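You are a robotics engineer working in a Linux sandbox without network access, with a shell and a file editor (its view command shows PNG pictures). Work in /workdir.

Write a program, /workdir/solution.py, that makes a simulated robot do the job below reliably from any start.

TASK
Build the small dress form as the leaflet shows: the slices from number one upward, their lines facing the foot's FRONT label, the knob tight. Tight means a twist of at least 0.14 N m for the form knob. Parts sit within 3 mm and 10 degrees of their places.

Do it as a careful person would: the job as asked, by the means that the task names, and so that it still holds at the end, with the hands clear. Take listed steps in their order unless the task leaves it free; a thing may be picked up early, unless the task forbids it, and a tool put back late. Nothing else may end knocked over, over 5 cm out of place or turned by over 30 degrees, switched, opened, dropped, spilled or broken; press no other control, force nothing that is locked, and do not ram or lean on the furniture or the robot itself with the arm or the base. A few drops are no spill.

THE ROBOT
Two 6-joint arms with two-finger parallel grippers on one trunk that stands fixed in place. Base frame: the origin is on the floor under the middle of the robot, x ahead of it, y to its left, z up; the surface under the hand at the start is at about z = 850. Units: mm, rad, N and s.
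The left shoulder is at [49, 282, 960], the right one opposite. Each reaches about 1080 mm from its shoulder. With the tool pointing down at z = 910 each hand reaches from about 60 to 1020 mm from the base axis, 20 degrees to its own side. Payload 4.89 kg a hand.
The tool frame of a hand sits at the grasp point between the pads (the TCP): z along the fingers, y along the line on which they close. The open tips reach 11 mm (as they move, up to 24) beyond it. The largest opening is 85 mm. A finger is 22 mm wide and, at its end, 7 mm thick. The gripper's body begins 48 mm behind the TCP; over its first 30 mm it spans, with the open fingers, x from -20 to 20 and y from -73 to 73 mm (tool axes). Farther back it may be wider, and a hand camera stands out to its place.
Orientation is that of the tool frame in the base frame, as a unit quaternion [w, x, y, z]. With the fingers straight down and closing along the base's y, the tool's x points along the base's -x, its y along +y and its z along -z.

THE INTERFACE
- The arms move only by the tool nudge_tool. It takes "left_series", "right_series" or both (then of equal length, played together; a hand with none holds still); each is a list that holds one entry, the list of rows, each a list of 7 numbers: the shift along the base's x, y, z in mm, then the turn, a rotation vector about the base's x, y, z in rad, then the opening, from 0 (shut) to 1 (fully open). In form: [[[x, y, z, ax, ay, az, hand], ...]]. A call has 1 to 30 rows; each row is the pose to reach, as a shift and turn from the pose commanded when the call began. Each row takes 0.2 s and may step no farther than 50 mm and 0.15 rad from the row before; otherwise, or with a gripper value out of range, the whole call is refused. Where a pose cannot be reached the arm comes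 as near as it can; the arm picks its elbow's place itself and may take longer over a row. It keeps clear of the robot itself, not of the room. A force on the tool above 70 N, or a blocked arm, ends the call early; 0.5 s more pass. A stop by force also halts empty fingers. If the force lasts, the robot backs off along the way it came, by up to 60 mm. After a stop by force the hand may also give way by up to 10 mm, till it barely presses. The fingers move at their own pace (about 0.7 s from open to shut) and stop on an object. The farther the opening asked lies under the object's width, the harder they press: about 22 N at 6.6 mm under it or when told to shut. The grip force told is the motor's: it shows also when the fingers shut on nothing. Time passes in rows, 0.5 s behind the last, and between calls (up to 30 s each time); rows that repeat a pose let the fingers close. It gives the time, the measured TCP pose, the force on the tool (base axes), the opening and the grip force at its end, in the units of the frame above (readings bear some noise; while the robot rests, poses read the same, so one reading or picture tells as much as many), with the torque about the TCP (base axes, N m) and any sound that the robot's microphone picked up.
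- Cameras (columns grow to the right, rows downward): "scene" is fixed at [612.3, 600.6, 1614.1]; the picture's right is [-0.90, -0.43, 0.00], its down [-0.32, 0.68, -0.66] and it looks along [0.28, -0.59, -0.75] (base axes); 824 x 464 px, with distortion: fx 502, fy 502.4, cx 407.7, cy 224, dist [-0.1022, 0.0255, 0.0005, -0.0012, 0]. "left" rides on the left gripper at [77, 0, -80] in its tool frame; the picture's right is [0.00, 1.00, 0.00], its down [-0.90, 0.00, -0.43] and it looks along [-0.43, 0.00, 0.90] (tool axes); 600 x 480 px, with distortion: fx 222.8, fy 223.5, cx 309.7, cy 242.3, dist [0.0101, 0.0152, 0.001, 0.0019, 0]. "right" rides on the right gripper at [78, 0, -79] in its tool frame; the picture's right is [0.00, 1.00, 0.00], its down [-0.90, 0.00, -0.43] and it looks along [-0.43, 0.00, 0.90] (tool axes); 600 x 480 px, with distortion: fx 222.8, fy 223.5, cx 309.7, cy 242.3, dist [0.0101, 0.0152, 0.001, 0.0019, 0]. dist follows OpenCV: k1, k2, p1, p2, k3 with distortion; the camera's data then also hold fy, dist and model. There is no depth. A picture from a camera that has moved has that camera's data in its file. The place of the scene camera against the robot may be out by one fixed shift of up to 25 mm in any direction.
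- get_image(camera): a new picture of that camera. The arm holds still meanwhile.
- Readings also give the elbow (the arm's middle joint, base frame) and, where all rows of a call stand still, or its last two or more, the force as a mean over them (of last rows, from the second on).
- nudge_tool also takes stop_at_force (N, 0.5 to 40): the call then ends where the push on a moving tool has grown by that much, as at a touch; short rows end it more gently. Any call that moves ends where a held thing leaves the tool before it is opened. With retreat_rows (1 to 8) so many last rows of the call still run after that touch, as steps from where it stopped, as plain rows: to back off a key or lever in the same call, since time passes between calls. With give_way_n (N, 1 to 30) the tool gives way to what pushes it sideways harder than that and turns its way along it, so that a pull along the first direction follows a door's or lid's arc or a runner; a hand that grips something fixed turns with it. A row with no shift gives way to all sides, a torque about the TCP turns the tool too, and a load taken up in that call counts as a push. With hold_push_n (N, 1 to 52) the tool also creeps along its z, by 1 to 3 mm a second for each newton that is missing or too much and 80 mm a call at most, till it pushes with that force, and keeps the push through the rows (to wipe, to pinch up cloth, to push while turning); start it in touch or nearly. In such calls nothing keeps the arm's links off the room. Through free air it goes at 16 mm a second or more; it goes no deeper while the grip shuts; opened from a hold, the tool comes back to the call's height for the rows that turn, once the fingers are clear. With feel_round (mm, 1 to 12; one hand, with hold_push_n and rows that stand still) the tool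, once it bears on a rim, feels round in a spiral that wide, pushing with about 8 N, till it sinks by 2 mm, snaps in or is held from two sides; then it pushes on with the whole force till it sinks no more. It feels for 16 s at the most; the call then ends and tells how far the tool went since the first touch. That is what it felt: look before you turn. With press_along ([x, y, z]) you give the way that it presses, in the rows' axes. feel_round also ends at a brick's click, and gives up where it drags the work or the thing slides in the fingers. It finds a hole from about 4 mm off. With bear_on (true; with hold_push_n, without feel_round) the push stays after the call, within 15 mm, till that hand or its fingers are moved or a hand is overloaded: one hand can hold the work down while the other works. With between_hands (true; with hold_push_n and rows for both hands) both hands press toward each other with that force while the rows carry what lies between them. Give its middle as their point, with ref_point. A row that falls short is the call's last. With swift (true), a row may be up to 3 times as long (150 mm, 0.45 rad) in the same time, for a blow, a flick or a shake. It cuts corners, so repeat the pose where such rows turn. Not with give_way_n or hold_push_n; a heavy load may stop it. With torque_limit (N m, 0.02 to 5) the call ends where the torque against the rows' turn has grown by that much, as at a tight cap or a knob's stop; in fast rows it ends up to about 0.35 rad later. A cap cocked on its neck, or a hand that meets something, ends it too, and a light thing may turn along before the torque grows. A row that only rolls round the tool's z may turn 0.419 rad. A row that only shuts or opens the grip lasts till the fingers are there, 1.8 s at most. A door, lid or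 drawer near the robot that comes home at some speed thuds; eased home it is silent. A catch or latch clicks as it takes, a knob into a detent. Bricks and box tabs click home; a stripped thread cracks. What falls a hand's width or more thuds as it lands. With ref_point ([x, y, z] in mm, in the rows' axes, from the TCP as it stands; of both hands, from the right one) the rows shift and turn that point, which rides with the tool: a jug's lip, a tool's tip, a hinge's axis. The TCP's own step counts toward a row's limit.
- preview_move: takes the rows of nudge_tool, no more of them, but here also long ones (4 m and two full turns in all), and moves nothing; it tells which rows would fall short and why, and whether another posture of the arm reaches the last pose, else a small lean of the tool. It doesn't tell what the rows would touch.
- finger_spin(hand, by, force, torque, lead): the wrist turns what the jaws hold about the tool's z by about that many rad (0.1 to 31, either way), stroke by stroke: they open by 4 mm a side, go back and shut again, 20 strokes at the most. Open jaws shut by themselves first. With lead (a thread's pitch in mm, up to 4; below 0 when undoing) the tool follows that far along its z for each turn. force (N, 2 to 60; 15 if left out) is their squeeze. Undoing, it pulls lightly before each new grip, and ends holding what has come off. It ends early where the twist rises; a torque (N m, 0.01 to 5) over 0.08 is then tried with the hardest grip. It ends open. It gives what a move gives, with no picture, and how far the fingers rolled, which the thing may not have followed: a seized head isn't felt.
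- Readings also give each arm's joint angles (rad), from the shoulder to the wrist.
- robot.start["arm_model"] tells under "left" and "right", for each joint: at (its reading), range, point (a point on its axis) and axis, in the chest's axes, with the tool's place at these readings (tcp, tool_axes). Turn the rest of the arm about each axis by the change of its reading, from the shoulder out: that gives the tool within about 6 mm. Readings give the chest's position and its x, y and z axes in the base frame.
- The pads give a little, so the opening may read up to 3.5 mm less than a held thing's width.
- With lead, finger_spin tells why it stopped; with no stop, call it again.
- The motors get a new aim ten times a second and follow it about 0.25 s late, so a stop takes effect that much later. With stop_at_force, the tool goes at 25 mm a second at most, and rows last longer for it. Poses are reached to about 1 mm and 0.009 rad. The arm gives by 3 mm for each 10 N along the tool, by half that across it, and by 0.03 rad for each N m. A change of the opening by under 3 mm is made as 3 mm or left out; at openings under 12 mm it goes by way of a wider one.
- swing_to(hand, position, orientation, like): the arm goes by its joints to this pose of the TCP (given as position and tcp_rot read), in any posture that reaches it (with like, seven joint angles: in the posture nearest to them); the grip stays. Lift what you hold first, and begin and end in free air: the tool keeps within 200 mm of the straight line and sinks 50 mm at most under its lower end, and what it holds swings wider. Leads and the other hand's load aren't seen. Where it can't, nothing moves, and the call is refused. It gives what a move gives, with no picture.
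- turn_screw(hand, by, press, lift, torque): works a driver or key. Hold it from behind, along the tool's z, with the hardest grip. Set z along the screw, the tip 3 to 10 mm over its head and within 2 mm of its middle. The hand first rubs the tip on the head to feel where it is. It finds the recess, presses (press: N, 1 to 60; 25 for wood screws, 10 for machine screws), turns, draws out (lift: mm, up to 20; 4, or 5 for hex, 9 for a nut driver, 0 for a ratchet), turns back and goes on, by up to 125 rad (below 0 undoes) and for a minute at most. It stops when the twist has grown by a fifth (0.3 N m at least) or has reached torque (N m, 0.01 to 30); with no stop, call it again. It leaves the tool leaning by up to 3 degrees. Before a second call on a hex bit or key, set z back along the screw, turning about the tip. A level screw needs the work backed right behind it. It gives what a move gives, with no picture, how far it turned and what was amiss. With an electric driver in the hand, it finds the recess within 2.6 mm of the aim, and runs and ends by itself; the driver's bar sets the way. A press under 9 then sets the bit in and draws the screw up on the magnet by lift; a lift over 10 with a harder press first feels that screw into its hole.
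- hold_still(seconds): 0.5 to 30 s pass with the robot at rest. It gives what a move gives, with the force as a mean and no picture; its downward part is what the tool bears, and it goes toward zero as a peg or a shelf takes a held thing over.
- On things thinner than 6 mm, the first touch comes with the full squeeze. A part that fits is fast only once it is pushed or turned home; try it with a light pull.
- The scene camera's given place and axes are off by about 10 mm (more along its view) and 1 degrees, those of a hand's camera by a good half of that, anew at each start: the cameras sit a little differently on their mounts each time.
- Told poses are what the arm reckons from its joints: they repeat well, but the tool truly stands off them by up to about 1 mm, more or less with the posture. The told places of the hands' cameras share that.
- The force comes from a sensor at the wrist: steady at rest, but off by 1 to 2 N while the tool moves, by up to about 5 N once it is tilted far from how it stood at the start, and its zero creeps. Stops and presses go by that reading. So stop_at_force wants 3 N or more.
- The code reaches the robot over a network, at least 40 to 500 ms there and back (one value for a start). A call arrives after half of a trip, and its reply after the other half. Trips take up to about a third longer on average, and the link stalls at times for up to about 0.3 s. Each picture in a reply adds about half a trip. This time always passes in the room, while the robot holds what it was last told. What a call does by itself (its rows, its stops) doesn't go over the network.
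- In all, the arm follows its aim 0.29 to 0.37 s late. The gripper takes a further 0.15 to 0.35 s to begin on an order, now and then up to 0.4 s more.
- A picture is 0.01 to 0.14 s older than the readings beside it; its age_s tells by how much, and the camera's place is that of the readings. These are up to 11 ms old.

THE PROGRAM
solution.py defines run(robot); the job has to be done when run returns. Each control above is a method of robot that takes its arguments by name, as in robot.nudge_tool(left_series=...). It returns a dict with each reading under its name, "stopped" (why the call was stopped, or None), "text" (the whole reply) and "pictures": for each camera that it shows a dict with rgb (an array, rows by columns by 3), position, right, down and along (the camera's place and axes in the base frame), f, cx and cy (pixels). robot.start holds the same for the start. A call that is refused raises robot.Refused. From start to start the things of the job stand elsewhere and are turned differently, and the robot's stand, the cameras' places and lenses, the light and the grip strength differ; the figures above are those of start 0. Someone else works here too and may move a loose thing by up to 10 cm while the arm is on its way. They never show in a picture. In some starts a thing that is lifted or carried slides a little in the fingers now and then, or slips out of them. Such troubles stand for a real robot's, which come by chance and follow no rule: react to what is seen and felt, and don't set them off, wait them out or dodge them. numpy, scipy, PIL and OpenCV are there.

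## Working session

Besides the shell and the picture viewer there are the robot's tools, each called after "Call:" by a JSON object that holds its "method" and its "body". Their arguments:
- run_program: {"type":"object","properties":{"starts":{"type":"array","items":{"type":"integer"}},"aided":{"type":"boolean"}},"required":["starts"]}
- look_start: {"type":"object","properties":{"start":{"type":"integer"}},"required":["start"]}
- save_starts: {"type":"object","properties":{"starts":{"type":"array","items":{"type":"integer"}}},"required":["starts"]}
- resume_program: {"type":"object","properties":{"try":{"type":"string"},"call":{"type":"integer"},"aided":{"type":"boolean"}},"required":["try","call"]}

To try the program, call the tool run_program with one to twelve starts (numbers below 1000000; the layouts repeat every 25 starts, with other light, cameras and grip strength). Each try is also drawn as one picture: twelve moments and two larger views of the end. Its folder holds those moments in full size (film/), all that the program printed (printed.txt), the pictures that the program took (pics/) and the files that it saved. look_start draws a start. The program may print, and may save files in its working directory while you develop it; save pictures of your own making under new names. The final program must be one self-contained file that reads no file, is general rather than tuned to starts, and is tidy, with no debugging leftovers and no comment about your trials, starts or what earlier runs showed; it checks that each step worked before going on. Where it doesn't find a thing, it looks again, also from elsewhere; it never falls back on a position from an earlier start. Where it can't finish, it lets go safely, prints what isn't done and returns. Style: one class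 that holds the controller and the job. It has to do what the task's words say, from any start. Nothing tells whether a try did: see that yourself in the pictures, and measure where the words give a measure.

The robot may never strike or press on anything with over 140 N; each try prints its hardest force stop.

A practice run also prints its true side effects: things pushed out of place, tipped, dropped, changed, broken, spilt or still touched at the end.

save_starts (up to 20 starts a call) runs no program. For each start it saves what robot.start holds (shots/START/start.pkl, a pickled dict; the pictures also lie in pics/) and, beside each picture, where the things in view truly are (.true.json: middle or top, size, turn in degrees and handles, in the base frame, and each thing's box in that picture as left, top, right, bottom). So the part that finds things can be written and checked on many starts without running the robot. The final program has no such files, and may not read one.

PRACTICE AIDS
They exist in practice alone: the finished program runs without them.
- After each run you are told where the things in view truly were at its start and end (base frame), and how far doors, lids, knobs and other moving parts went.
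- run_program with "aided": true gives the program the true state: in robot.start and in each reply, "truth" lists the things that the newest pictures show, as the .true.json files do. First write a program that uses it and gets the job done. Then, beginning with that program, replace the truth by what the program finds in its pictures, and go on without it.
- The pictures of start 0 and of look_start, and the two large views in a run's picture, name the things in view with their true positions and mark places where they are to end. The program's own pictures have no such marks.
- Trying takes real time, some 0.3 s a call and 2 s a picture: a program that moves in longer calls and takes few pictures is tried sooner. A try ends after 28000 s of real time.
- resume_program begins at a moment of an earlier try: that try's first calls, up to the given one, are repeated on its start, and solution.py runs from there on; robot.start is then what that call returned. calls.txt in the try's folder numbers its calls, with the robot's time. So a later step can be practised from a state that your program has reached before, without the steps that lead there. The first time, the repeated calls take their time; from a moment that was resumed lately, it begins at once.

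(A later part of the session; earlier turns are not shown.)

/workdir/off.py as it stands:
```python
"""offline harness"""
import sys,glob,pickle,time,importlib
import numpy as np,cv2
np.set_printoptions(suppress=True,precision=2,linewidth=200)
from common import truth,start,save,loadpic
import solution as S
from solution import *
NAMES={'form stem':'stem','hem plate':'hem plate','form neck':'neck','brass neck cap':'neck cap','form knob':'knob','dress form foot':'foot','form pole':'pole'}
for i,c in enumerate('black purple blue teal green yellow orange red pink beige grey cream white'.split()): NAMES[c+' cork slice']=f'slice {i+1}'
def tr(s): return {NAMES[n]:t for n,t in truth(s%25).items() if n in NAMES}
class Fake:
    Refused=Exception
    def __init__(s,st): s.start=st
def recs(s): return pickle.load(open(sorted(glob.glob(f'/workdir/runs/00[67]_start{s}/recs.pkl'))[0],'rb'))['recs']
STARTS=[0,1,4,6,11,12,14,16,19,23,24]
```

```bash
cd /workdir && sed -n 1,350p src/b_class.py
```

```text
class DressForm:
    """Controls both arms and does the job. Whatever goes wrong raises a RuntimeError."""

    def __init__(self, robot):
        self.robot, self.reading = robot, robot.start
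        self.correction = {hand: np.eye(4) for hand in SIDE}    # the true camera in the told camera's frame
        self.offset = {hand: np.zeros(3) for hand in SIDE}      # brings the two arms' reckonings together
        self.mount = {hand: np.linalg.inv(self.measured(hand)) @ self.told_camera(robot.start['pictures'][hand])
                      for hand in SIDE}
        self.shoulder = {hand: np.add(robot.start['arm_model'][hand]['point'][0], robot.start['chest position'])
                         for hand in SIDE}
        self.aim = {hand: self.measured(hand) for hand in SIDE}
        self.opening = {hand: 85.0 for hand in SIDE}
        self.grip = {hand: None for hand in SIDE}
        self.board = pose_of((800, 0, LEVEL))
        self.things, self.built = {}, []                        # poses by name; names of what is on the foot
        self.fixtures, self.touched = [], []                    # clouds of points: seen ones and felt ones
        self.obstacles, self.tight = np.zeros((0, 3)), False

    # Moving

    def measured(self, hand):
        w, x, y, z = self.reading[hand + '_tcp_rot']
        return pose_of(self.reading[hand + '_position'] + self.offset[hand], Rotation.from_quat([x, y, z, w]).as_matrix())

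    def play(self, hand, poses, **guards):
        """Takes a hand through these poses in one call; tells whether it stopped short."""
        start = self.aim[hand]
        rows = [[*(pose[:3, 3] - start[:3, 3]), *turn_vector(pose[:3, :3] @ start[:3, :3].T), self.opening[hand] / 85]
                for pose in poses]
        self.reading = self.robot.nudge_tool(**{hand + '_series': [np.round(rows, 4).tolist()]}, **guards)
        short = bool(self.reading['stopped']) or 'out of reach' in self.reading['text']
        self.aim[hand] = self.measured(hand) if short else poses[-1]
        if self.grip[hand] and 'the held thing' in (self.reading['stopped'] or ''):
            self.lose(hand)
        return short

    def move(self, hand, goal, step=40.0, **guards):
        """A straight move; tells whether it stopped short."""
        poses = between(self.aim[hand], goal, step) + [goal] * 2
        return any(self.play(hand, poses[first:first + 30], **guards) for first in range(0, len(poses), 30))

    def rise(self, hand, by, **guards):
        return self.move(hand, shifted(self.aim[hand], by * UP), **guards)

    def open_to(self, hand, width):
        self.opening[hand] = min(width, 85.0)
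        self.play(hand, [self.aim[hand]] * 3)

    def travel(self, hand, goal):
        """Takes a hand to a pose by a free way, the other hand having gone aside."""
        if distance(self.aim[OTHER[hand]], self.rest(OTHER[hand])) > 30 and not self.grip[OTHER[hand]]:
            self.go(OTHER[hand], self.rest(OTHER[hand]))
        self.go(hand, goal)

    def go(self, hand, goal):
        for pose in self.route(hand, goal):
            if self.move(hand, pose):
                raise RuntimeError(f'the {hand} arm was held up')
            error = self.measured(hand) @ np.linalg.inv(pose)
            self.aim[hand] = pose_of(pose[:3, 3] + 0.3 * (self.measured(hand) - pose)[:3, 3],
                                     turn(0.3 * turn_vector(error[:3, :3])) @ pose[:3, :3])

    def rest(self, hand):
        return pose_of((450, 400 * SIDE[hand], TABLE + 300), pointing(180, 0))

    # Keeping clear

    def note(self, poses):
        """Takes in new poses of things (None for one that is gone) and what they stand in the way of."""
        self.things = {name: pose for name, pose in {**self.things, **poses}.items() if pose is not None}
        self.obstacles = np.vstack([np.zeros((0, 3)), *self.fixtures, *self.touched,
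                                    *(apply(pose, CLOUDS[name]) for name, pose in self.things.items())])

    def ground(self, points):
        """The height to keep above: the board, the table round it, and unknown things farther out."""
        x, y, _ = ((points - self.board[:3, 3]) @ self.board[:3, :3]).T
        table = np.where((np.abs(x) > BOARD[0] + 2) | (np.abs(y) > BOARD[1] + 2), TABLE, LEVEL)
        return table + np.maximum(np.clip(4 * (x - BOARD[0] - 115), 0, 400), np.clip(np.abs(y) - BOARD[1] - 60, 0, 150))

    def links(self, hand, tool, roll=2.95):
        """Points along the wrist and the forearm for a tool pose, or None if it is out of reach."""
        axis, side, shoulder = tool[:3, 2], SIDE[hand], self.shoulder[hand]
        wrist = tool[:3, 3] - 242 * axis
        x, y, _ = wrist - shoulder
        if np.hypot(x, y) < 250 or axis[2] > -0.15:
            return None
        heading = np.arctan2(y, x) + side * np.arcsin(134 / np.hypot(x, y))
        ahead, across = np.array([np.cos(heading), np.sin(heading), 0]), np.array([-np.sin(heading), np.cos(heading), 0])
        normal = np.cross(axis, across)
        normal /= np.linalg.norm(normal)
        knuckle = wrist - 100 * normal
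        end = knuckle + side * 127 * across
        out, up = (end - shoulder) @ ahead, (end - shoulder)[2]
        span = np.hypot(out, up)
        if not 200 < span < 809 or -tool[:3, 0] @ normal < np.cos(roll):
            return None
        slope = np.arctan2(up, out) - np.arccos((392 ** 2 + span ** 2 - 425 ** 2) / (2 * 392 * span))
        forearm = np.cos(slope) * ahead + np.sin(slope) * UP
        joints = [wrist + 50 * axis, wrist - 20 * axis, knuckle, end, end - 100 * forearm, end - 200 * forearm]
        return np.vstack([joints, (np.array(joints[1:]) + joints[:-1]) / 2])

    def clearance(self, hand, tool, width, grip=None):
        """How far the arm, the hand and what it holds stay from everything; below 0 if out of reach."""
        links = self.links(hand, tool)
        if links is None:
            return -1.0
        boxes = hand_boxes(width)
        rim = apply(tool, corners(boxes))
        tall = self.obstacles[self.obstacles[:, 2] > links[:, 2].min() - 120]
        spans = cdist(links, tall) - 20 * (tall[:, 2] > LEVEL + 45)
        gaps = [box_gap((self.obstacles - tool[:3, 3]) @ tool[:3, :3], boxes), (rim[:, 2] - self.ground(rim)).min(),
                min(spans.min(initial=100), (links[:, 2] - self.ground(links)).min()) - ARM_RADIUS]
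        if grip:
            pose, points = tool @ np.linalg.inv(grip.pose), CLOUDS[grip.name]
            box = np.array([[points.min(0), points.max(0)]])
            rim = apply(pose, corners(box))
            gaps += [box_gap((self.obstacles - pose[:3, 3]) @ pose[:3, :3], box), (rim[:, 2] - self.ground(rim)).min()]
        return min(gaps)

    def gap(self, hand, tool):
        """The clearance of a hand as it is now, were it at this pose."""
        grip = self.grip[hand]
        return self.clearance(hand, tool, grip.width if grip else max(self.opening[hand], self.reading[hand + '_width']), grip)

    def free_way(self, hand, poses):
        """Whether straight moves through these poses keep clear; near its ends a way may pass closer."""
        ends = [(max(self.gap(hand, pose), 0) - 2, pose) for pose in (poses[0], poses[-1])]
        steps = [pose for start, end in zip(poses, poses[1:]) for pose in between(start, end, 14, 0.08)]
        return all(self.gap(hand, pose) > np.clip(min(gap + 0.15 * distance(pose, end) for gap, end in ends), -0.5, 18)
                   for pose in steps[::4] + steps)

    def route(self, hand, goal):
        """Poses by which a hand gets to a goal: straight, by way of a greater height, or by a detour."""
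        start = self.aim[hand]
        for height in max(start[2, 3], goal[2, 3]) + np.array([-1000, 0, 50, 110]):
            way = [shifted(pose, (height - pose[2, 3]) * UP) for pose in (start, goal) if height - pose[2, 3] > 5]
            if self.free_way(hand, [start, *way, goal]):
                return way + [goal]
        chance, trees = np.random.default_rng(0), ([[start]], [[goal]])
        for count in range(2000):
            near = trees[count % 2][chance.integers(len(trees[count % 2]))][-1]
            pose = pose_of(near[:3, 3] + chance.normal((-40, 20 * SIDE[hand], 20), 70),
                           turn(chance.normal(0, (0.15, 0.15, 0.8))) @ near[:3, :3])
            if count % 5 == 0:
                pose = near @ pose_of(-chance.uniform(50, 250) * UP)
            off_table = self.grip[hand] and count < 700 and pose[0, 3] < self.board[0, 3] - BOARD[0] - 20
            if off_table or pose[2, 3] < LEVEL + HOVER + 20 or pose[2, 2] > -0.45 or self.gap(hand, pose) < 25:
                continue
            ways = []
            for tree in trees:
                nearest = sorted(tree, key=lambda way: distance(way[-1], pose) - 60 * np.sum(way[-1][:3, :3] * pose[:3, :3]))
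                ways += [way + [pose] for way in islice((way for way in nearest[:3] if self.free_way(hand, [way[-1], pose])), 1)]
                tree += [way for way in ways[-1:] if way[0] is tree[0][0]]
            if len(ways) == 2:
                left, way = ways[0] + ways[1][-2::-1], []
                while len(left) > 1:
                    left = left[next(i for i in range(len(left) - 1, 0, -1) if i == 1 or self.free_way(hand, [left[0], left[i]])):]
                    way.append(left[0])
                return way
        raise RuntimeError(f'the {hand} hand finds no free way')

    # Seeing

    @staticmethod
    def told_camera(picture):
        u, _, v = np.linalg.svd(np.column_stack([picture['right'], picture['down'], picture['along']]))
        return pose_of(picture['position'], u @ v)

    def placed(self, view):
        told = shifted(view.told, self.offset[view.hand])
        view.camera, view.tool = told @ self.correction[view.hand], told @ np.linalg.inv(self.mount[view.hand])
        return view

    def view_of(self, hand, picture, width):
        """A picture with its camera's true place and a mask of what the hand itself doesn't hide."""
        view = self.placed(SimpleNamespace(
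            hand=hand, told=self.told_camera(picture), focal=np.array([picture['f'], picture['fy']]),
            centre=np.array([picture['cx'], picture['cy']]) - 0.5, dist=np.array(picture['dist'], float),
            image=cv2.GaussianBlur(picture['rgb'].astype(np.float32), (0, 0), 0.7)))
        view.free = np.zeros(view.image.shape[:2], np.uint8)
        view.free[4:-4, 4:-4] = 1
        for box in hand_boxes(width)[:7]:
            hide(view, apply(view.tool, corners(box[None])))
        view.white = board_colour(view)
        return view

    def look(self, hand):
        picture = self.robot.get_image(camera=hand)['pictures'][hand]
        return self.view_of(hand, picture, self.grip[hand].width if self.grip[hand] else self.reading[hand + '_width'])

    def look_from(self, hand, eye, heading, lean):
        """A view with the camera at this place, as a list that is empty if the hand can't get there."""
        rotation = pointing(heading, lean)
        goal = pose_of(eye - rotation @ self.mount[hand][:3, 3], rotation)
        if self.clearance(hand, goal, 85) < 20:
            return []
        if self.opening[hand] < 85:
            self.open_to(hand, 85)
        self.travel(hand, goal)
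        return [self.look(hand)]

    def look_round(self, point, away=200, count=3):
        """Views of a point from different sides."""
        hand = 'left' if point[1] > self.board[1, 3] else 'right'
        views, eyes = [], []
        for lean, heading in product((50, 0, 25), (90, 180, 45, 270, 135, 225)):
            rotation = pointing(-SIDE[hand] * heading, lean)
            eye = point - away * rotation @ self.mount[hand][:3, 2]
            if len(views) < count and all(np.linalg.norm(eye - other) > 0.45 * away for other in eyes):
                views += self.look_from(hand, eye, -SIDE[hand] * heading, lean)
                eyes = [view.camera[:3, 3] for view in views]
        return views

    def sweep(self, plan):
        """Views of the board from both hands; the plan gives x, y and z from its middle, heading and lean."""
        return [view for hand, side in SIDE.items() for x, y, z, heading, lean in plan
                for view in self.look_from(hand, apply(self.board, (x, side * y, z)), -side * heading, lean)]

    def calibrate(self, marks):
        """Finds how each camera truly sits on its hand, and how the two arms' reckonings differ,
        from slots that were seen from several places."""
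        middles = {mark.name: np.median([m.place for m in marks if m.name == mark.name], axis=0) for mark in marks}
        marks = [mark for mark in marks if np.linalg.norm(mark.place - middles[mark.name]) < 25]
        if min(sum(mark.view.hand == hand for mark in marks) for hand in SIDE) < 12:
            raise RuntimeError('too few parts are in sight')
        by_view = {}
        for mark in marks:
            by_view.setdefault(id(mark.view), []).append(mark)
        guess = np.concatenate([np.zeros(14), *middles.values()])
        spread = np.r_[np.tile([6, 6, 6, 0.015, 0.015, 0.015], 2), 2, 2, np.full(3 * len(middles), 40)]

        def misses(values):
            self.correction = {hand: pose_of(v[:3], turn(v[3:])) for hand, v in zip(SIDE, values[:12].reshape(2, 6))}
            self.offset = {hand: side * np.append(values[12:14], 0) / 2 for hand, side in SIDE.items()}
            places = dict(zip(middles, values[14:].reshape(-1, 3)))
            errors = [0.3 * (values - guess) / spread,
                      [2 * (place[2] - PARTS[name][3] - LEVEL) for name, place in places.items() if name.startswith('slice')]]
            for group in by_view.values():
                view = self.placed(group[0].view)
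                errors.append((project(view, [places[m.name] for m in group]) - [m.pixel for m in group]).ravel())
            return np.concatenate(errors)

        values = guess
        for scale in (3.0, 0.4):
            values = least_squares(misses, values, loss='cauchy', f_scale=scale, x_scale=spread, max_nfev=25).x
        misses(values)
        self.aim = {hand: shifted(aim, self.offset[hand]) for hand, aim in self.aim.items()}

    def survey(self):
        """Finds the board and the parts, and calibrates the cameras on them."""
        views = self.sweep([(-100, 200, 340, 180, -12)])
        self.board = find_board(views, self.board[:3, 3])
        views += self.sweep(SURVEY)
        seen = [(view, view.camera, find_slotted(view)) for view in views]
        self.calibrate([mark for view, _, sightings in seen for mark in slot_marks(view, sightings)])
        sightings = [(score, name, self.placed(view).camera @ np.linalg.inv(camera) @ pose)
                     for view, camera, found in seen for score, name, pose in found]
        self.board = find_board([self.placed(view) for view in views], self.board[:3, 3])
        self.take_stock(sightings, views)
        self.note_fixtures(views)

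    def take_stock(self, sightings, views):
        """Notes afresh where all loose things are."""
        loose = [name for name in SHAPES if name not in self.built and not (name == 'foot' and self.built)]
        self.note({**dict.fromkeys(loose), **settle([sighting for sighting in sightings if sighting[1] in loose], views)})
        for name in [name for name in loose if name not in self.things]:
            self.recognise(name, views)

    def note_fixtures(self, views):
        """Notes the board's edges and the two rests under the pole as things to keep clear of."""
        edge = np.arange(-BOARD[1], BOARD[1], 6)
        self.fixtures = [apply(self.board, np.column_stack([0 * edge + x, edge, 0 * edge])) for x in (-BOARD[0], BOARD[0])]
        if 'pole' in self.things and lowest('pole', self.things['pole']) > LEVEL + 6:
            for view in views:
                hide(view, apply(self.things['pole'], CLOUDS['pole']))
            self.fixtures += [apply(rest, filled(REST[0])) for rest in find_rests(self.things['pole'], views)]
        self.note({})

    def recognise(self, name, views):
        """Looks for one thing in these views, where no other thing lies; tells whether it is there."""
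        if name == 'pole':
            score, _, pose = max(find_pole(views, self.board[:3, 3]), key=lambda sighting: sighting[0])
            self.note({name: pose if score > 0.47 else None})
            return name in self.things
        sightings = [sighting for view in views for find in (find_slotted, find_by_colour)
                     for sighting in find(view, name)]
        others = [middle_of(other, pose) for other, pose in self.things.items() if other not in (name, 'pole')]
        sightings = [sighting for sighting in sightings
                     if all(np.linalg.norm((middle_of(name, sighting[2]) - other)[:2]) > 20 for other in others)]
        self.note({name: settle(sightings, views).get(name)})
        return name in self.things

    def find(self, name):
        """Looks for a thing where it last was, then all over the table."""
        last = self.things.get(name)
        if last is not None and self.recognise(name, self.look_round(middle_of(name, last), 240)):
            return
        if not self.recognise(name, self.sweep(SEARCH)):
            raise RuntimeError(f'the {name} is nowhere to be seen')
        self.recognise(name, self.look_round(middle_of(name, self.things[name])))

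    # Planning

    def seat(self, name):
        """Where a part belongs on the foot."""
        if name in STACK:
            height = sum(PARTS[part][3] for part in STACK[:STACK.index(name) + 1])
        else:
            height = (POLE_LENGTH - STUD + PARTS[name][3] if name == 'knob' else 0) - SOCKET_DEPTH
        return self.things['foot'] @ pose_of(height * UP)

    def hover(self, name, seat):
        """The pose above its seat from which a part is lowered."""
        return shifted(seat, (SOCKET_DEPTH + 12 if name == 'pole' else self.seat('pole')[2, 3] + POLE_LENGTH + 6 - lowest(name, seat)) * UP)

    def room(self, hand, grip, pose, heights=(0, 12, 28, HOVER)):
        """The least clearance of an open hand that comes down on a part at this pose."""
        least = 30.0
        for height in heights:
            least = min(least, self.clearance(hand, shifted(pose @ grip.pose, height * UP), grip.opening))
            if least < 1:
                break
        return least

    def fittings(self, name, pose):
        """Every hand, grip and seat by which a part that lies so can be put on the form, the best first."""
        seats = [self.seat(name)] + [self.seat(name) @ HALF_TURN] * (not name.startswith('slice'))
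        ways = []
        for hand, grip, seat in product(SIDE, grips_for(name, pose), seats):
            toward = (seat @ grip.pose)[:3, 2]
            heading = np.degrees(np.arctan2(toward[1], toward[0])) * -SIDE[hand]
            if name == 'knob':
                seat, cost = seat @ flat_pose((0, 0, 0), np.radians(KNOB_HEADING - heading)), abs(grip.lean + 42) / 5
                fits = hand == 'right' and grip.lean < -30 and tilt_of(pose) < 0.25
            elif name == 'pole':
                fits, cost = True, 0
            else:
                fits, cost = toward[2] < -0.3 and (seat @ grip.pose)[2, 0] > 0.7 and 0 < heading < 135, abs(grip.lean - 55) / 5 + abs(heading - 75) / 30
            top = self.hover(name, seat) @ grip.pose
            if fits and all(self.links(hand, tool, 2.8) is not None for tool in (top, backed(top))):
                room = min(self.room(hand, grip, seat, (0, (top - seat @ grip.pose)[2, 3])), 8)
                if room > 1.5:
                    ways.append(SimpleNamespace(hand=hand, grip=grip, goal=seat, cost=cost - room / 2, final=True))
        return ways

    def effort(self, way, pose):
        """How awkward it is to take a part at this pose in some way; infinite if there is no room for it."""
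        tool, side = pose @ way.grip.pose, SIDE[way.hand]
```

```bash
cd /workdir && sed -n 351,720p src/b_class.py
```

```text
        across = max(0, -side * (tool[1, 3] - self.board[1, 3]))
        if way.final and across > 160 or self.links(way.hand, tool, 2.8) is None:
            return np.inf
        room = self.room(way.hand, way.grip, pose)
        strain = across / 30 + 2 * max(0, side * tool[1, 2]) - tool[1, 1]
        return way.cost + way.grip.cost - min(room, 6) / 2 + strain if room > 1.5 else np.inf

    def easiest(self, ways, pose):
        efforts = np.array([self.effort(way, pose) for way in ways])
        return [ways[i] for i in efforts.argsort() if efforts[i] < np.inf]

    def staging(self, name):
        """A way to bring a part to a free spot from which it can go on the form, or None."""
        pose = self.things[name]
        takes = self.easiest([SimpleNamespace(hand=hand, grip=grip, cost=abs(grip.lean - 20) / 20, final=False)
                              for hand, grip in product(SIDE, grips_for(name, pose))], pose)[:60]
        onward = sorted(self.fittings(name, np.eye(4)), key=lambda way: way.cost + way.grip.cost) if takes else []
        onward = [way for way in onward if way.grip.cost < onward[0].grip.cost + 1]
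        self.note({name: None})
        found = next((SimpleNamespace(**vars(way), goal=goal) for goal in self.spots(name, pose)
                      if any(self.effort(way, goal) < np.inf for way in onward)
                      for way in takes if self.effort(way, goal) < np.inf), None)
        self.note({name: pose})
        return found

    def plan(self, name):
        """The next way to handle something so that this part gets on the form: the part itself, straight
        there or by way of a free spot, or else a neighbour that is in the way."""
        pose = self.things[name]
        if name in REVERSIBLE and pose[:3, 2] @ (1, -0.5 * np.sign(pose[1, 3] - self.board[1, 3]), -2) > 0:
            self.note({name: (pose := pose @ pose_of(-PARTS[name][3] * UP, turn((np.pi, 0, 0))))})
        for way in self.easiest(self.fittings(name, pose), pose):
            return way
        gaps = {other: cdist(apply(pose, CLOUDS[name]), apply(place, CLOUDS[other])).min()
                for other, place in self.things.items() if other not in ('foot', 'pole', *self.built)}
        for other in sorted(gaps, key=gaps.get):
            if gaps[other] < 30 and (way := self.staging(other)):
                return way
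        raise RuntimeError(f'the {name} lies where no hand can take it')

    def spots(self, name, pose):
        """Free places on the board for a part, upright; those near it and near the robot first."""
        length, _, _, height = PARTS[name][:4]
        places = [apply(self.board, (x, y, height)) for x in range(-75, 76, 30) for y in range(-360, 361, 40)]
        near = self.obstacles[self.obstacles[:, 2] > LEVEL + 2, :2]
        places = [place for place in places if cdist([place[:2]], near).min() > length + 14]
        places.sort(key=lambda place: np.linalg.norm(place - pose[:3, 3]) + 2 * place[0])
        return [flat_pose(place, yaw_of(self.things['foot']) + np.radians(swing))
                for swings in ((0,), (30, -30, 60, -60, 90), (120, -120, 180)) for place in places for swing in swings]

    # Handling

    def lose(self, hand):
        grip, self.grip[hand] = self.grip[hand], None
        self.open_to(hand, grip.opening)
        raise RuntimeError(f'the {grip.name} slipped out of the fingers')

    def pick(self, hand, grip):
        """Takes a part and lifts it; tells whether it was still where it was thought to be."""
        name = grip.name
        self.opening[hand] = grip.opening
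        self.travel(hand, shifted(self.things[name] @ grip.pose, HOVER * UP))
        view = self.look(hand)
        pose, share = fit(SHAPES[name], self.things[name], [view], (3, 3, 0.05, 0.005, 0.005, 0.05), (6, 4, 3, 2, 1.5))
        if share < 0.45 or distance(pose, self.things[name]) > 6 or facing(name, pose, [view]) < 0:
            return False
        self.note({name: pose})
        self.move(hand, shifted(pose @ grip.pose, 25 * UP))
        if self.move(hand, pose @ grip.pose, stop_at_force=6):
            if self.aim[hand][2, 3] > (pose @ grip.pose)[2, 3] + 2.5:
                outer, tip = grip.opening / 2 + 7, finger_reach(grip.opening)
                self.touched.append(apply(self.aim[hand], list(product((-9, 0, 9), (-outer, outer), [tip]))))
                raise RuntimeError(f'the fingers met something beside the {name}')
            self.rise(hand, 1.5)
        self.open_to(hand, 0)
        if not grip.width - 5.5 < self.reading[hand + '_width'] < grip.width + 3:
            self.open_to(hand, grip.opening)
            raise RuntimeError(f'the fingers missed the {name}')
        held = np.linalg.inv(self.measured(hand)) @ pose
        held[1, 3] = np.linalg.inv(grip.pose)[1, 3]
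        self.grip[hand] = SimpleNamespace(**{**vars(grip), 'pose': np.linalg.inv(held), 'source': pose})
        self.note({name: None})
        self.rise(hand, HOVER)
        return True

    def check_load(self, hand, views, needed=True):
        """Measures how the held part sits in the fingers; it may have slid or tipped in them."""
        grip, view = self.grip[hand], next(view for view in views if view.hand == hand)
        if self.reading[hand + '_width'] < grip.width / 2:
            self.lose(hand)
        shape, guess = SHAPES[grip.name], view.tool @ np.linalg.inv(grip.pose)
        pose, share = fit(shape, guess, views, (0.2, 0.2, 0.2, 0.004, 0.004, 0.02))
        for pitches, play, enough in (([0], 0.004, 0.85), ((-0.4, -0.2, 0.2, 0.4), 0.1, 0.6)):
            if share < enough:
                starts = [scan(shape, [guess @ pose_of(-sink * UP, turn(pitch * grip.pose[:3, 1]))], view, 25, view.camera[:3, 2])
                          for sink, pitch in product((0, 5), pitches)]
                fits = [fit(shape, start, views, (3, 3, 3, play, play, 0.04)) for start in [guess, *starts]]
                pose, share = best_of([(pose, share + 0.06)] + fits)
        if share >= 0.5:
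            grip.pose = np.linalg.inv(pose) @ view.tool
        elif needed:
            raise RuntimeError(f'the {grip.name} has shifted in the fingers')
        return pose

    def let_go(self, hand, pose):
        """Opens the fingers on a part that now rests at this pose, and draws the hand back."""
        grip, self.grip[hand] = self.grip[hand], None
        self.open_to(hand, grip.opening)
        self.note({grip.name: pose})
        self.rise(hand, 4)
        self.move(hand, self.aim[hand] @ pose_of((0, 0, -60)))

    def set_down(self, hand, goal):
        """Puts the held part down on the board."""
        grip = self.grip[hand]
        self.travel(hand, shifted(goal @ grip.pose, HOVER * UP))
        self.check_load(hand, [self.look(hand)], needed=False)
        self.move(hand, shifted(goal @ grip.pose, 25 * UP))
        self.move(hand, shifted(goal @ grip.pose, -2 * UP), step=2, stop_at_force=4)
        self.grip[hand] = None
        self.open_to(hand, grip.opening)
        self.note({grip.name: goal})
        self.rise(hand, HOVER)

    def fetch(self, name):
        """Gets a part into a hand in such a way that it can go on the form; gives that way."""
        for _ in range(6):
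            if name not in self.things:
                self.find(name)
                continue
            way = self.plan(name)
            rolled = tilt_of(self.things[way.grip.name]) > 0.5
            if not self.pick(way.hand, way.grip):
                self.find(way.grip.name)
            elif way.final:
                return way
            else:
                self.set_down(way.hand, way.goal)
                if rolled:
                    self.find(way.grip.name)
        raise RuntimeError(f'the {name} could not be taken')

    # Building

    def insert_pole(self, way):
        """Stands the pole in the socket, steered by both hands' cameras."""
        hand, grip = way.hand, self.grip[way.hand]
        half = np.linalg.inv(self.seat('pole')) @ way.goal
        self.travel(hand, shifted(self.hover('pole', way.goal) @ grip.pose, 5 * UP))
        rotation = pointing(-SIDE[OTHER[hand]] * 90, 70)
        eye = self.things['foot'][:3, 3] + 30 * UP - 220 * rotation @ self.mount[OTHER[hand]][:3, 2]
        self.opening[OTHER[hand]] = 85
        self.go(OTHER[hand], pose_of(eye - rotation @ self.mount[OTHER[hand]][:3, 3], rotation))
        for feel in FEELS:
            views = [self.look(hand), self.look(OTHER[hand])]
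            pole = self.check_load(hand, views)
            for view in views:
                hide(view, apply(pole, CLOUDS['pole']))
            foot, share = fit(SHAPES['foot'], self.things['foot'], views, (3, 3, 0.01, 0.001, 0.001, 0.01))
            if share < 0.35:
                raise RuntimeError('the foot has moved')
            self.note({'foot': flat_pose(foot[:3, 3], yaw_of(foot))})
            seat = self.seat('pole') @ half
            entry = self.hover('pole', seat) @ pose_of((*feel, 0)) @ grip.pose
            self.move(hand, entry)
            if not self.rise(hand, -20, step=3, stop_at_force=5) and self.lower(hand, seat):
                return self.let_go(hand, seat)
            self.move(hand, entry)
        raise RuntimeError('the pole would not go into the socket')

    def lower(self, hand, seat):
        """Lowers the held part along the pole's axis, more firmly where it binds; tells whether it came to bear."""
        goal = seat @ self.grip[hand].pose
        for force in (12, 20, 28):
            if self.aim[hand][2, 3] > goal[2, 3] + 8:
                self.move(hand, shifted(goal, 5 * UP), stop_at_force=force)
        return self.move(hand, shifted(goal, -4 * UP), step=1.5, stop_at_force=5)

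    def check_pole(self, views):
        """Measures where the top of the pole is; the pole has some play in its socket."""
        upright, last = self.seat('pole'), self.built[-1]
        height = self.seat(last)[2, 3] - upright[2, 3]
        shape = pole_shape(max(height, 120))
        if height > 190:
            shape = [own + [points + height * UP for points in part] for own, part in zip(shape, SHAPES[last])]
        guesses = [upright @ pose_of(rotation=turn((x, y, 0))) for x, y in product((-0.012, 0, 0.012), repeat=2)]
        pose, share = best_of(fit(shape, guess, views, (0.5, 0.5, 0.01, 0.01, 0.01, 0.02), (3, 2, 1.5, 1.5)) for guess in guesses)
        if share < 0.35:
            raise RuntimeError('the form has moved')
        self.note({'pole': pose})
        return apply(pose, (POLE_LENGTH - 8) * UP)

    def sight_top(self, hand, hover):
        """Looks at the top of the pole and at the held part from two sides, ending before the pose
        from which the part is lowered. Gives that pose, put right over the pole's top."""
        front, views = backed(hover @ self.grip[hand].pose), []
        asides = [swung(front, hover[:3, 3], SIDE[hand] * angle) for angle in (1.1, -1.1, 0.8, -0.8, 0.55, -0.55, 0.35, -0.35)]
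        for tool in [*islice((tool for tool in asides if self.gap(hand, tool) > 10 and self.free_way(hand, [tool, front])), 1), front]:
            self.travel(hand, tool)
            views.append(self.look(hand))
            hide(views[-1], apply(self.check_load(hand, views[-1:]), CLOUDS[self.grip[hand].name]))
        return shifted(hover, np.append((self.check_pole(views) - hover[:3, 3])[:2], 0))

    def thread(self, way):
        """Puts the held part over the pole and lowers it to its seat."""
        hand, grip, name, seat = way.hand, self.grip[way.hand], way.grip.name, way.goal
        for feel in FEELS:
            entry = self.sight_top(hand, self.hover(name, seat)) @ pose_of((*feel, 0)) @ grip.pose
            self.move(hand, backed(entry, PARTS[name][0] + 12))
            if not self.move(hand, entry, stop_at_force=4):
                if not self.rise(hand, -23, step=3, stop_at_force=5):
                    break
                self.move(hand, entry)
            self.move(hand, backed(self.aim[hand]))
        else:
            raise RuntimeError(f'the {name} would not go over the pole')
        self.lower(hand, seat)
        self.let_go(hand, seat)
        if not self.is_seated(name, [self.look(hand)]):
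            raise RuntimeError(f'the {name} is not on its seat')

    def is_seated(self, name, views):
        """Whether the views show this part, and not the one before it, on top of what is built."""
        before = self.built[-1] if len(self.built) > 1 else 'foot'
        for view in views:
            hide(view, apply(self.things['pole'], np.vstack(pole_shape(self.seat(name)[2, 3] - self.seat('pole')[2, 3])[0])))
        return likeness(name, self.seat(name), views) > max(likeness(before, self.things[before], views), 0.2)

    def hold_form(self, hand):
        """Grips the form by its waist, so that it can't turn with the knob."""
        _, back, front, height, _ = PARTS['slice 6']
        waist = self.seat('slice 6') @ pose_of((0, (back - front) / 2, -height / 2))
        rotation = pointing(np.degrees(yaw_of(waist)) + 90 - 90 * SIDE[hand], 75)
        tool = pose_of(waist[:3, 3], rotation) @ pose_of(-14 * UP)
        self.opening[hand] = 70
        self.go(hand, backed(tool, 90))
        if self.move(hand, tool, stop_at_force=6):
            raise RuntimeError('the fingers met the form')
        self.open_to(hand, 0)
        if abs(self.reading[hand + '_width'] - back - front) > 8:
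            raise RuntimeError('the fingers missed the form')

    def start_knob(self, hand, hover):
        """Sets the knob on the stud, over which it sinks a little once it is well centred. Gives its pose."""
        grip = self.grip[hand]
        for _ in range(3):
            views = []
            for angle in (-STROKE, 0):
                self.go(hand, swung(shifted(hover, 3 * UP) @ grip.pose, hover[:3, 3], angle))
                views.append(self.look(hand))
                hide(views[-1], apply(self.check_load(hand, views[-1:]), CLOUDS['knob']))
            top, error = self.check_pole(views), np.zeros(3)
            spots = top + np.array(sorted(product(np.arange(-3, 3.1, 0.5), np.arange(-3, 3.1, 0.5), [0]), key=np.linalg.norm))
            for _ in range(12):
                self.move(hand, shifted(hover, (spots[0] - error - hover[:3, 3]) * LEVELLY - 3 * UP) @ grip.pose)
                self.rise(hand, -10, step=1, stop_at_force=4)
                knob = self.measured(hand) @ np.linalg.inv(grip.pose)
                if knob[2, 3] < hover[2, 3] - 8.5:
                    return knob
                error += 0.5 * (knob[:3, 3] - spots[0])
                spots = spots[np.linalg.norm((spots - knob[:3, 3]) * LEVELLY, axis=1) > 0.9]
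                self.rise(hand, 3)
        raise RuntimeError('the knob would not go onto the stud')

    def stroke(self, hand, axis, grip):
        """Grips the knob, turns it about an upright axis and lets go; tells whether it held against the turn."""
        start, self.opening[hand] = self.aim[hand], 0
        angles = [0, *np.linspace(0, STROKE, 17)]
        stopped = self.play(hand, [swung(start, axis, -angle) for angle in angles], torque_limit=TWIST)
        turned, shut = yaw_of(start @ np.linalg.inv(self.aim[hand])), self.reading
        self.open_to(hand, grip.opening)
        if shut[hand + '_width'] < grip.width - 5:
            raise RuntimeError('the knob has come off the stud')
        twist = shut[hand + '_ft_torque'][2] - self.reading[hand + '_ft_torque'][2]
        return twist > TIGHT or stopped and turned < STROKE / 2

    def screw_down(self, way, knob):
        """Turns the knob till it has held twice running and is seen on its seat; tells whether it came to that.
        Stroke by stroke the hand moves over the foot's middle, which leaves the pole upright."""
        hand, seat, holds = way.hand, way.goal, 0
        aside = (knob - seat)[:3, 3] * LEVELLY
        self.aim[hand], self.grip[hand] = self.measured(hand), None
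        self.note({'knob': seat})
        for _ in range(45):
            holds = (holds + 1) * self.stroke(hand, seat[:3, 3] + aside, way.grip)
            aside *= 0.85
            self.move(hand, shifted(seat @ way.grip.pose, aside - 3 * UP))
            if holds > 1:
                knob, share = fit(SHAPES['knob'], seat, [self.look(hand)], (1, 1, 3, 0.004, 0.004, 0.01), (8, 6, 4, 3, 2, 1.5))
                if share > 0.4 and knob[2, 3] < seat[2, 3] + 2:
                    return True
        return False

    def tighten(self, way):
        """Screws the knob onto the stud while the other hand holds the form."""
        hand, helper, hover = way.hand, OTHER[way.hand], self.hover('knob', way.goal)
        self.travel(hand, shifted(hover, 3 * UP) @ self.grip[hand].pose)
        try:
            self.hold_form(helper)
            self.tight = self.screw_down(way, self.start_knob(hand, hover))
        finally:
            self.open_to(helper, 70)
            self.move(helper, backed(self.aim[helper], 90))
        self.move(hand, backed(self.aim[hand], 70))

    def add(self, name):
        self.free_hands()
        {'pole': self.insert_pole, 'knob': self.tighten}.get(name, self.thread)(self.fetch(name))
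        self.built.append(name)
        self.touched = []

    def free_hands(self):
        """Puts back what the hands hold, and draws them back from the table and the form."""
        for hand in SIDE:
            if self.grip[hand]:
                self.set_down(hand, self.grip[hand].source)
            elif self.gap(hand, self.aim[hand]) < 10:
                low = self.aim[hand][2, 3] < LEVEL + HOVER
                self.move(hand, shifted(self.aim[hand], HOVER * UP) if low else backed(self.aim[hand], 70), stop_at_force=6)

    def recover(self, name):
        """After a mishap with this part: frees the hands and looks again where everything is."""
        self.free_hands()
        if name in STACK:
            self.note({name: None})
            if self.is_seated(name, self.look_round(self.seat(name)[:3, 3], count=2)):
                self.note({name: self.seat(name)})
                self.built.append(name)
                return
        views = self.sweep(SURVEY + SEARCH[:1])
        for view, part in product(views, self.built):
            hide(view, apply(self.things[part], CLOUDS[part]))
        self.take_stock([sighting for view in views for sighting in find_slotted(view)], views)

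    def attempt(self, step, *arguments):
        """Runs a step; tells whether it went through."""
        try:
            step(*arguments)
        except (RuntimeError, self.robot.Refused) as mishap:
            print(mishap)
            return False
        return True

    def build(self):
        mishaps = 0 if any(self.attempt(self.survey) for _ in range(2)) else TRIES
        while len(self.built) < len(ORDER) and mishaps < TRIES:
            name = ORDER[len(self.built)]
            if not self.attempt(self.add, name):
                self.attempt(self.recover, name)
            mishaps = 0 if name in self.built else mishaps + 1
        self.attempt(self.free_hands)
        for hand in SIDE:
            self.attempt(self.go, hand, self.rest(hand))
        missing = ORDER[len(self.built):] + ['tightening the knob'] * (not self.tight)
        print('not done: ' + ', '.join(missing) if missing else 'the dress form is built')


def run(robot):
    DressForm(robot).build()
```

```bash
cd /workdir && cat src/z_dev.py && cat dry.py && cat src/x3.py
```

```text
# ---- development only ----
import sys, pickle, time, traceback, base64, zlib
np.set_printoptions(suppress=True, precision=1, linewidth=250)
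LOG = open('log.txt', 'w'); CROPS = []; CALLS = [0]
def log(*a): print(*a, file=LOG, flush=True)
class Proxy:
    def __init__(s, r): s.r = r; s.start = r.start; s.Refused = r.Refused
    def __getattr__(s, n):
        def call(**k):
            r = getattr(s.r, n)(**k); CALLS[0] += 1
            if n == 'get_image': log(f'  #{CALLS[0]} pic', k['camera']); return r
            f = sys._getframe(1); who = []
            while f and len(who) < 3:
                if f.f_code.co_name not in ('play', 'move', '<genexpr>', 'wrapped', '_l', '_p'): who.append(f.f_code.co_name)
                f = f.f_back
            extra = ' | '.join(l for l in r['text'].split('\n') if l and not l.startswith(('left_', 'right_', 'time_s', 'chest', 'hardest', 'stops so')) and 'joints allow' not in l)
            for h in SIDE:
                if h + '_series' in k or n != 'nudge_tool':
                    log(f'  #{CALLS[0]} {r["time_s"]:.0f}s', '<'.join(who), h[0], np.array(r[h + '_position']), 'F', np.array(r.get(h + '_mean force', r[h + '_force'])), 'T', np.round(r[h + '_ft_torque'], 2).tolist(), 'w', r[h + '_width'], extra[:260])
            return r
        return call
_fit = fit
def crop(shape, pose, views, label):
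    for v in views:
        px = contour(v, shape, pose)[1]; ok = sample(v.free, px) > 0; q = px[ok] if ok.any() else px
        c = (q.min(0) + q.max(0)) / 2; z = min(5, 200 / (np.ptp(q, axis=0).max() + 20))
        M = np.array([[z, 0, 100 - z * c[0]], [0, z, 100 - z * c[1]]])
        im = cv2.warpAffine(v.image, M, (200, 200), flags=cv2.INTER_CUBIC).clip(0, 255).astype(np.uint8)
        for p in q: im[tuple(np.clip((M @ [*p, 1]).round().astype(int), 0, 199)[::-1])] = (0, 255, 0)
        cv2.putText(im, f'{CALLS[0]} {label}', (2, 12), 0, 0.45, (255, 0, 0), 1); CROPS.append(im)
FITS = []
def fit(shape, pose, views, *a, **k):
    out = _fit(shape, pose, views, *a, **k); who = sys._getframe(1).f_code.co_name
    FITS.append((out, shape, views)); del FITS[:-40]
    if who in ("pick", "insert_pole", "screw_down"):
        log(f'    fit {who} {out[1]:.2f} at', out[0][:3, 3], 'moved', out[0][:3, 3] - pose[:3, 3]); crop(shape, out[0], views, f'{who[-4:]} {out[1]:.2f}')
    return out
def _told(who, pose):
    for out, shape, views in FITS:
        if out[0] is pose: crop(shape, pose, views, f'{who} {out[1]:.2f}'); return round(float(out[1]), 2)
_load, _pole, _like = DressForm.check_load, DressForm.check_pole, likeness
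def _l(s, hand, views, **k):
    guess = next(v for v in views if v.hand == hand).tool @ np.linalg.inv(s.grip[hand].pose)
    try: p = _load(s, hand, views, **k)
    except RuntimeError:
        if s.grip[hand]: crop(SHAPES[s.grip[hand].name], guess, views, 'LOAD?')
        raise
    log('    load', _told('load', p), p[:3, 3], 'moved', (p - guess)[:3, 3], 'turn', np.degrees(turn_vector(p[:3, :3] @ guess[:3, :3].T))); return p
def _p(s, views):
    t = _pole(s, views); log('    top', _told('top', s.things['pole']), t, 'off', (t - s.things['foot'][:3, 3])[:2]); return t
def likeness(name, pose, views):
    r = _like(name, pose, views); log(f'    like {name} {r:.2f}', FITS[-1][0][0][:3, 3]); return r
DressForm.check_load, DressForm.check_pole = _l, _p
def _wrap(name, after=None):
    inner = getattr(DressForm, name)
    def wrapped(self, *a, **k):
        if name in ('add', 'recover'):
            pickle.dump({k: v for k, v in vars(self).items() if k not in ('robot', 'reading', 'obstacles')}, open(f'state_{CALLS[0]}.pkl', 'wb'))
        if name != 'plan': log(f'== {name}', *[x for x in a if isinstance(x, str)], f'#{CALLS[0]} real {time.time() - T0:.0f}s')
        try: out = inner(self, *a, **k)
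        except RuntimeError as e:
            if not hasattr(e, 'told'): e.told = 1; log('!! TROUBLE', e, f'#{CALLS[0]}')
            raise
        if after: after(self, out, *a)
        return out
    setattr(DressForm, name, wrapped)
def _show(n, p): return f'{n} {middle_of(n, p)} yaw {np.degrees(yaw_of(p)):.0f} tilt {np.degrees(tilt_of(p)):.0f}'
_wrap("hold_form"); _wrap('add'); _wrap('recover', lambda s, o, n: log('  stock', *['\n   ' + _show(n, p) for n, p in s.things.items() if n not in s.built])); _wrap('find', lambda s, o, n: log('  found', _show(n, s.things[n]) if n in s.things else None))
_wrap('survey', lambda s, o: log('board', s.board[:3, 3], 'offset', s.offset, *['\n   ' + _show(n, p) for n, p in s.things.items()]))
_wrap('plan', lambda s, w, n: log('  plan', w.grip.name, w.hand, 'lean', w.grip.lean, 'open', w.grip.opening, 'final' if w.final else f'stage {w.goal[:3, 3]}'))
STATE = None
def run(robot):
    global T0
    T0 = time.time(); job = object.__new__(DressForm) if STATE else DressForm(Proxy(robot))
    job.robot, job.reading = Proxy(robot), robot.start
    try:
        if STATE:
            vars(job).update(pickle.loads(zlib.decompress(base64.b64decode(STATE[1])))); CALLS[0] = STATE[0]; job.touched = []; job.tight = False; job.fixtures = job.fixtures if isinstance(job.fixtures, list) else [job.fixtures]; job.note({})
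            DressForm.survey = lambda s: None
        main(job)
    except Exception:
        log(traceback.format_exc()); print(traceback.format_exc()[-400:])
    finally:
        ims = CROPS + [np.zeros((200, 200, 3), np.uint8)] * (-len(CROPS) % 10)
        if ims: cv2.imwrite('fits.png', np.vstack([np.hstack(ims[i:i + 10]) for i in range(0, len(ims), 10)])[..., ::-1])
        print('calls', CALLS[0], 'real', round(time.time() - T0), 'built', len(job.built))
def main(job): job.build()
from off import *
from multiprocessing import Pool
import traceback
cv2.setNumThreads(1)
D=pickle.load(open('det.pkl','rb'))
S.fit=lambda shape,pose,*a,**k:(pose,1.0); S.facing=lambda *a:1; S.scan=lambda sh,poses,*a:poses[0]; S.hide=lambda *a:None; S.likeness=lambda n,p,v:p[2,3]
S.find_rests=lambda P,v:[flat_pose((*apply(P,z*UP)[:2],870),np.arctan2(P[1,2],P[0,2])) for z in (46.5,206.5)]
class Dry(DressForm):
    def measured(s,h): return s.aim[h] if hasattr(s,'aim') else DressForm.measured(s,h)
    def play(s,h,poses,**g):
        for p in poses:
            if s.links(h,p) is None: s.log.append(f'REACH {h} {p[:3,3].round()} {p[:3,2]} '+' '.join(f.name for f in traceback.extract_stack()[-7:-3])); break
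        s.aim[h]=poses[-1]; s.reading=dict(s.reading,stopped=None); s.reading[h+'_width']=max(s.opening[h],s.w); s.calls+=1; s.reading[h+'_ft_torque']=[0,0,0.3*('torque_limit' in g)]; s.reading[h+'_width']=44 if s.opening[h]==0 and h=='left' and len(s.built)==18 and s.grip['right'] else s.reading[h+'_width']; s.trace(h,poses); return g.get('stop_at_force')==5 and len(s.built)==0 and s.aim[h][2,3]<(s.seat('pole')@s.grip[h].pose)[2,3]
    def route(s,h,g):
        try:
            t=time.time(); w=DressForm.route(s,h,g); t=time.time()-t
            if t>1 or len(w)>4: s.log.append(f'(route {len(w)} {t:.0f}s)')
            return w
        except RuntimeError:
            f=lambda p:f'{p[:3,3].round()} hd{np.degrees(np.arctan2(p[0,1],-p[1,1])):.0f} ln{np.degrees(np.arctan2(p[2,0],-p[2,2])):.0f} c{s.clearance(h,p,s.opening[h],s.grip[h]):.1f}'
            s.log.append(f'<{s.built[-1:]} {f(s.aim[h])} -> {f(g)}>'); raise
    def trace(s,h,poses):
        if h=='left' and len(s.built)==18 and s.grip['right'] and s.opening[h]==0: s.log.append(f'hold {s.clearance(h,poses[-1],70):.1f} {s.clearance(h,poses[-1],46):.1f}')
    def find(s,n): s.log.append('find')
    def look(s,h): return SimpleNamespace(hand=h,tool=s.aim[h])
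    def plan(s,n):
        t=time.time(); w=DressForm.plan(s,n); s.w=w.grip.width; t=time.time()-t
        tool=w.goal@w.grip.pose
        s.log.append(f"{w.grip.name.replace('slice ','s')}:{w.hand[0]}{w.grip.lean}"+('n' if w.grip.opening-w.grip.width<10 else '')+('' if w.final else '>')+(f'[{t:.0f}s]' if t>2 else '')); return w
def world(s):
    T=tr(s); c=np.array(T['pole']['centre'],float); F=c+[126,6,0]; W={'foot':flat_pose((F[0],F[1],893),-np.pi/2)}
    R=turn((np.pi/2,0,0)); W['pole']=pose_of(c-132*R[:,2],R)
    for n,t in T.items():
        if n in PARTS and n!='foot': W[n]=flat_pose(np.array(t['centre'])+[0,0,PARTS[n][3]/2],np.radians(t['yaw']))
    rng=np.random.default_rng(s)
    for n,p in (('neck',(140,-120,866)),('neck cap',(140,30,858)),('knob',(53,-170,885))):
        if n not in W: W[n]=flat_pose((F[0]+p[0],F[1]+p[1],p[2]),rng.uniform(0,6))
    if s in D:
        for n in ('neck','neck cap','knob','stem'): W[n]=levelled(n,D[s][0][n])
    if s==11: W['hem plate']=pose_of((686,406,868),turn((0,0,-1.45))@turn((0,-0.22,0)))
    return W,F
def one(s):
    d=Dry(Fake(start(s))); d.log=[]; d.calls=0; d.w=0; W,F=world(s); t0=time.time()
    try:
        d.board=pose_of((F[0]-35,F[1],859)); d.note(W); d.note_fixtures([])
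        n=len(d.sweep(SURVEY)); d.log.append(f'views{n}')
        for name in ['pole',*STACK,'knob']: d.add(name)
        [d.go(h,d.rest(h)) for h in SIDE]
        n=len(d.sweep(SEARCH)); d.log.append(f'views{n}')
    except Exception as e: d.log.append('FAIL '+(str(e) if isinstance(e,RuntimeError) else traceback.format_exc())+' @'+' '.join(f.name for f in traceback.extract_tb(e.__traceback__)))
    return f'{s} {time.time()-t0:.0f}s {d.calls}c '+' '.join(x for x in d.log if not (x[0]=='s' and x.endswith('55') and (x[-3]=='l')==(x[1]=='t' or int(x[1:x.index(":")])%2==0)))
if __name__=='__main__':
    for r in Pool(2).imap(one,[int(a) for a in sys.argv[1:]] or range(25)): print(r,flush=True)
_sd = DressForm.screw_down
def screw_down(job, way, knob):
    ok = _sd(job, way, knob); h = way.hand; ax = way.goal[:3, 3]; log('RESULT', ok)
    if ok:
        home = job.aim[h]; start = swung(home, ax, -0.8); job.move(h, start)
        job.open_to(h, 42); job.open_to(h, 0)
        for k in range(1, 9):
            job.play(h, [swung(start, ax, 0.04 * k)] * 2)
        job.open_to(h, 42); log('AGAIN')
        for k in range(2):
            job.move(h, home); log('HOLD', job.stroke(h, ax, way.grip))
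        job.move(h, home)
    return ok
DressForm.screw_down = screw_down
```

```bash
cd /workdir && ls runs | tail -30 && ls runs/028_start123 && cat runs/028_start123/printed.txt | head -20 && grep -n "TROUBLE" runs/02[5-8]*/log.txt | cut -c1-170 | tail -50
```

```text
021_start4
022_start0
023_start0
024_start0
025_start0
026_start101
026_start102
026_start104
026_start106
026_start108
026_start111
026_start112
026_start114
026_start119
026_start121
026_start122
026_start124
027_start121
028_start103
028_start105
028_start107
028_start109
028_start110
028_start113
028_start115
028_start116
028_start117
028_start118
028_start120
028_start123
calls.txt
film
film.png
fits.png
log.txt
pics
printed.txt
solution.py
state_107.pkl
state_147.pkl
state_187.pkl
state_40.pkl
state_59.pkl
state_65.pkl
the stem lies where no hand can take it
the stem lies where no hand can take it
the stem lies where no hand can take it
the stem lies where no hand can take it
not done: stem, hem plate, slice 1, slice 2, slice 3, slice 4, slice 5, slice 6, slice 7, slice 8, slice 9, slice 10, slice 11, slice 12, slice 13, neck, neck cap, knob, tightening the knob
calls 229 real 826 built 1
runs/026_start101/log.txt:652:!! TROUBLE the fingers missed the neck #471
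runs/026_start102/log.txt:334:!! TROUBLE the slice 7 slipped out of the fingers #237
runs/026_start102/log.txt:804:!! TROUBLE the knob is not tight on its seat #605
runs/026_start102/log.txt:861:!! TROUBLE the knob lies where no hand can take it #652
runs/026_start102/log.txt:916:!! TROUBLE the knob lies where no hand can take it #697
runs/026_start102/log.txt:971:!! TROUBLE the knob lies where no hand can take it #742
runs/026_start104/log.txt:140:!! TROUBLE the fingers met something beside the hem plate #98
runs/026_start104/log.txt:215:!! TROUBLE the fingers met something beside the hem plate #147
runs/026_start104/log.txt:289:!! TROUBLE the fingers met something beside the hem plate #195
runs/026_start104/log.txt:363:!! TROUBLE the fingers met something beside the hem plate #243
runs/026_start106/log.txt:438:!! TROUBLE the slice 11 slipped out of the fingers #311
runs/026_start106/log.txt:667:!! TROUBLE the knob has shifted in the fingers #482
runs/026_start106/log.txt:673:!! TROUBLE the knob has shifted in the fingers #486
runs/026_start106/log.txt:768:!! TROUBLE the right hand finds no free way #568
runs/026_start106/log.txt:771:!! TROUBLE the right hand finds no free way #568
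runs/026_start106/log.txt:773:!! TROUBLE the right hand finds no free way #568
runs/026_start106/log.txt:776:!! TROUBLE the right hand finds no free way #568
runs/026_start106/log.txt:778:!! TROUBLE the right hand finds no free way #568
runs/026_start108/log.txt:703:!! TROUBLE the fingers missed the neck cap #511
runs/026_start112/log.txt:610:!! TROUBLE the neck cap slipped out of the fingers #439
runs/026_start112/log.txt:662:!! TROUBLE the neck cap lies where no hand can take it #482
runs/026_start112/log.txt:809:!! TROUBLE the knob is not tight on its seat #605
runs/026_start112/log.txt:992:!! TROUBLE the knob could not be taken #771
runs/026_start112/log.txt:1036:!! TROUBLE the knob lies where no hand can take it #809
runs/026_start112/log.txt:1080:!! TROUBLE the knob lies where no hand can take it #847
runs/026_start114/log.txt:186:!! TROUBLE the stem would not go over the pole #134
runs/026_start114/log.txt:917:!! TROUBLE the knob is not tight on its seat #687
runs/026_start114/log.txt:1089:!! TROUBLE the knob could not be taken #837
runs/026_start114/log.txt:1160:!! TROUBLE the knob lies where no hand can take it #894
runs/026_start114/log.txt:1323:!! TROUBLE the knob could not be taken #1040
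runs/026_start121/log.txt:781:!! TROUBLE the knob is not tight on its seat #590
runs/026_start121/log.txt:827:!! TROUBLE the knob lies where no hand can take it #630
runs/026_start121/log.txt:897:!! TROUBLE the knob lies where no hand can take it #693
runs/026_start121/log.txt:978:!! TROUBLE the knob lies where no hand can take it #764
runs/026_start122/log.txt:466:!! TROUBLE the slice 11 slipped out of the fingers #333
runs/028_start107/log.txt:175:!! TROUBLE the hem plate slipped out of the fingers #123
runs/028_start109/log.txt:120:!! TROUBLE the pole would not go into the socket #82
runs/028_start115/log.txt:151:!! TROUBLE the stem is not on its seat #107
runs/028_start115/log.txt:197:!! TROUBLE the hem plate slipped out of the fingers #124
runs/028_start115/log.txt:370:!! TROUBLE the fingers met something beside the slice 6 #232
runs/028_start115/log.txt:584:!! TROUBLE the slice 11 slipped out of the fingers #386
runs/028_start115/log.txt:648:!! TROUBLE the slice 11 slipped out of the fingers #435
runs/028_start115/log.txt:770:!! TROUBLE the slice 13 slipped out of the fingers #526
runs/028_start123/log.txt:98:!! TROUBLE the stem lies where no hand can take it #65
runs/028_start123/log.txt:165:!! TROUBLE the stem lies where no hand can take it #107
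runs/028_start123/log.txt:230:!! TROUBLE the stem lies where no hand can take it #147
runs/028_start123/log.txt:295:!! TROUBLE the stem lies where no hand can take it #187
```

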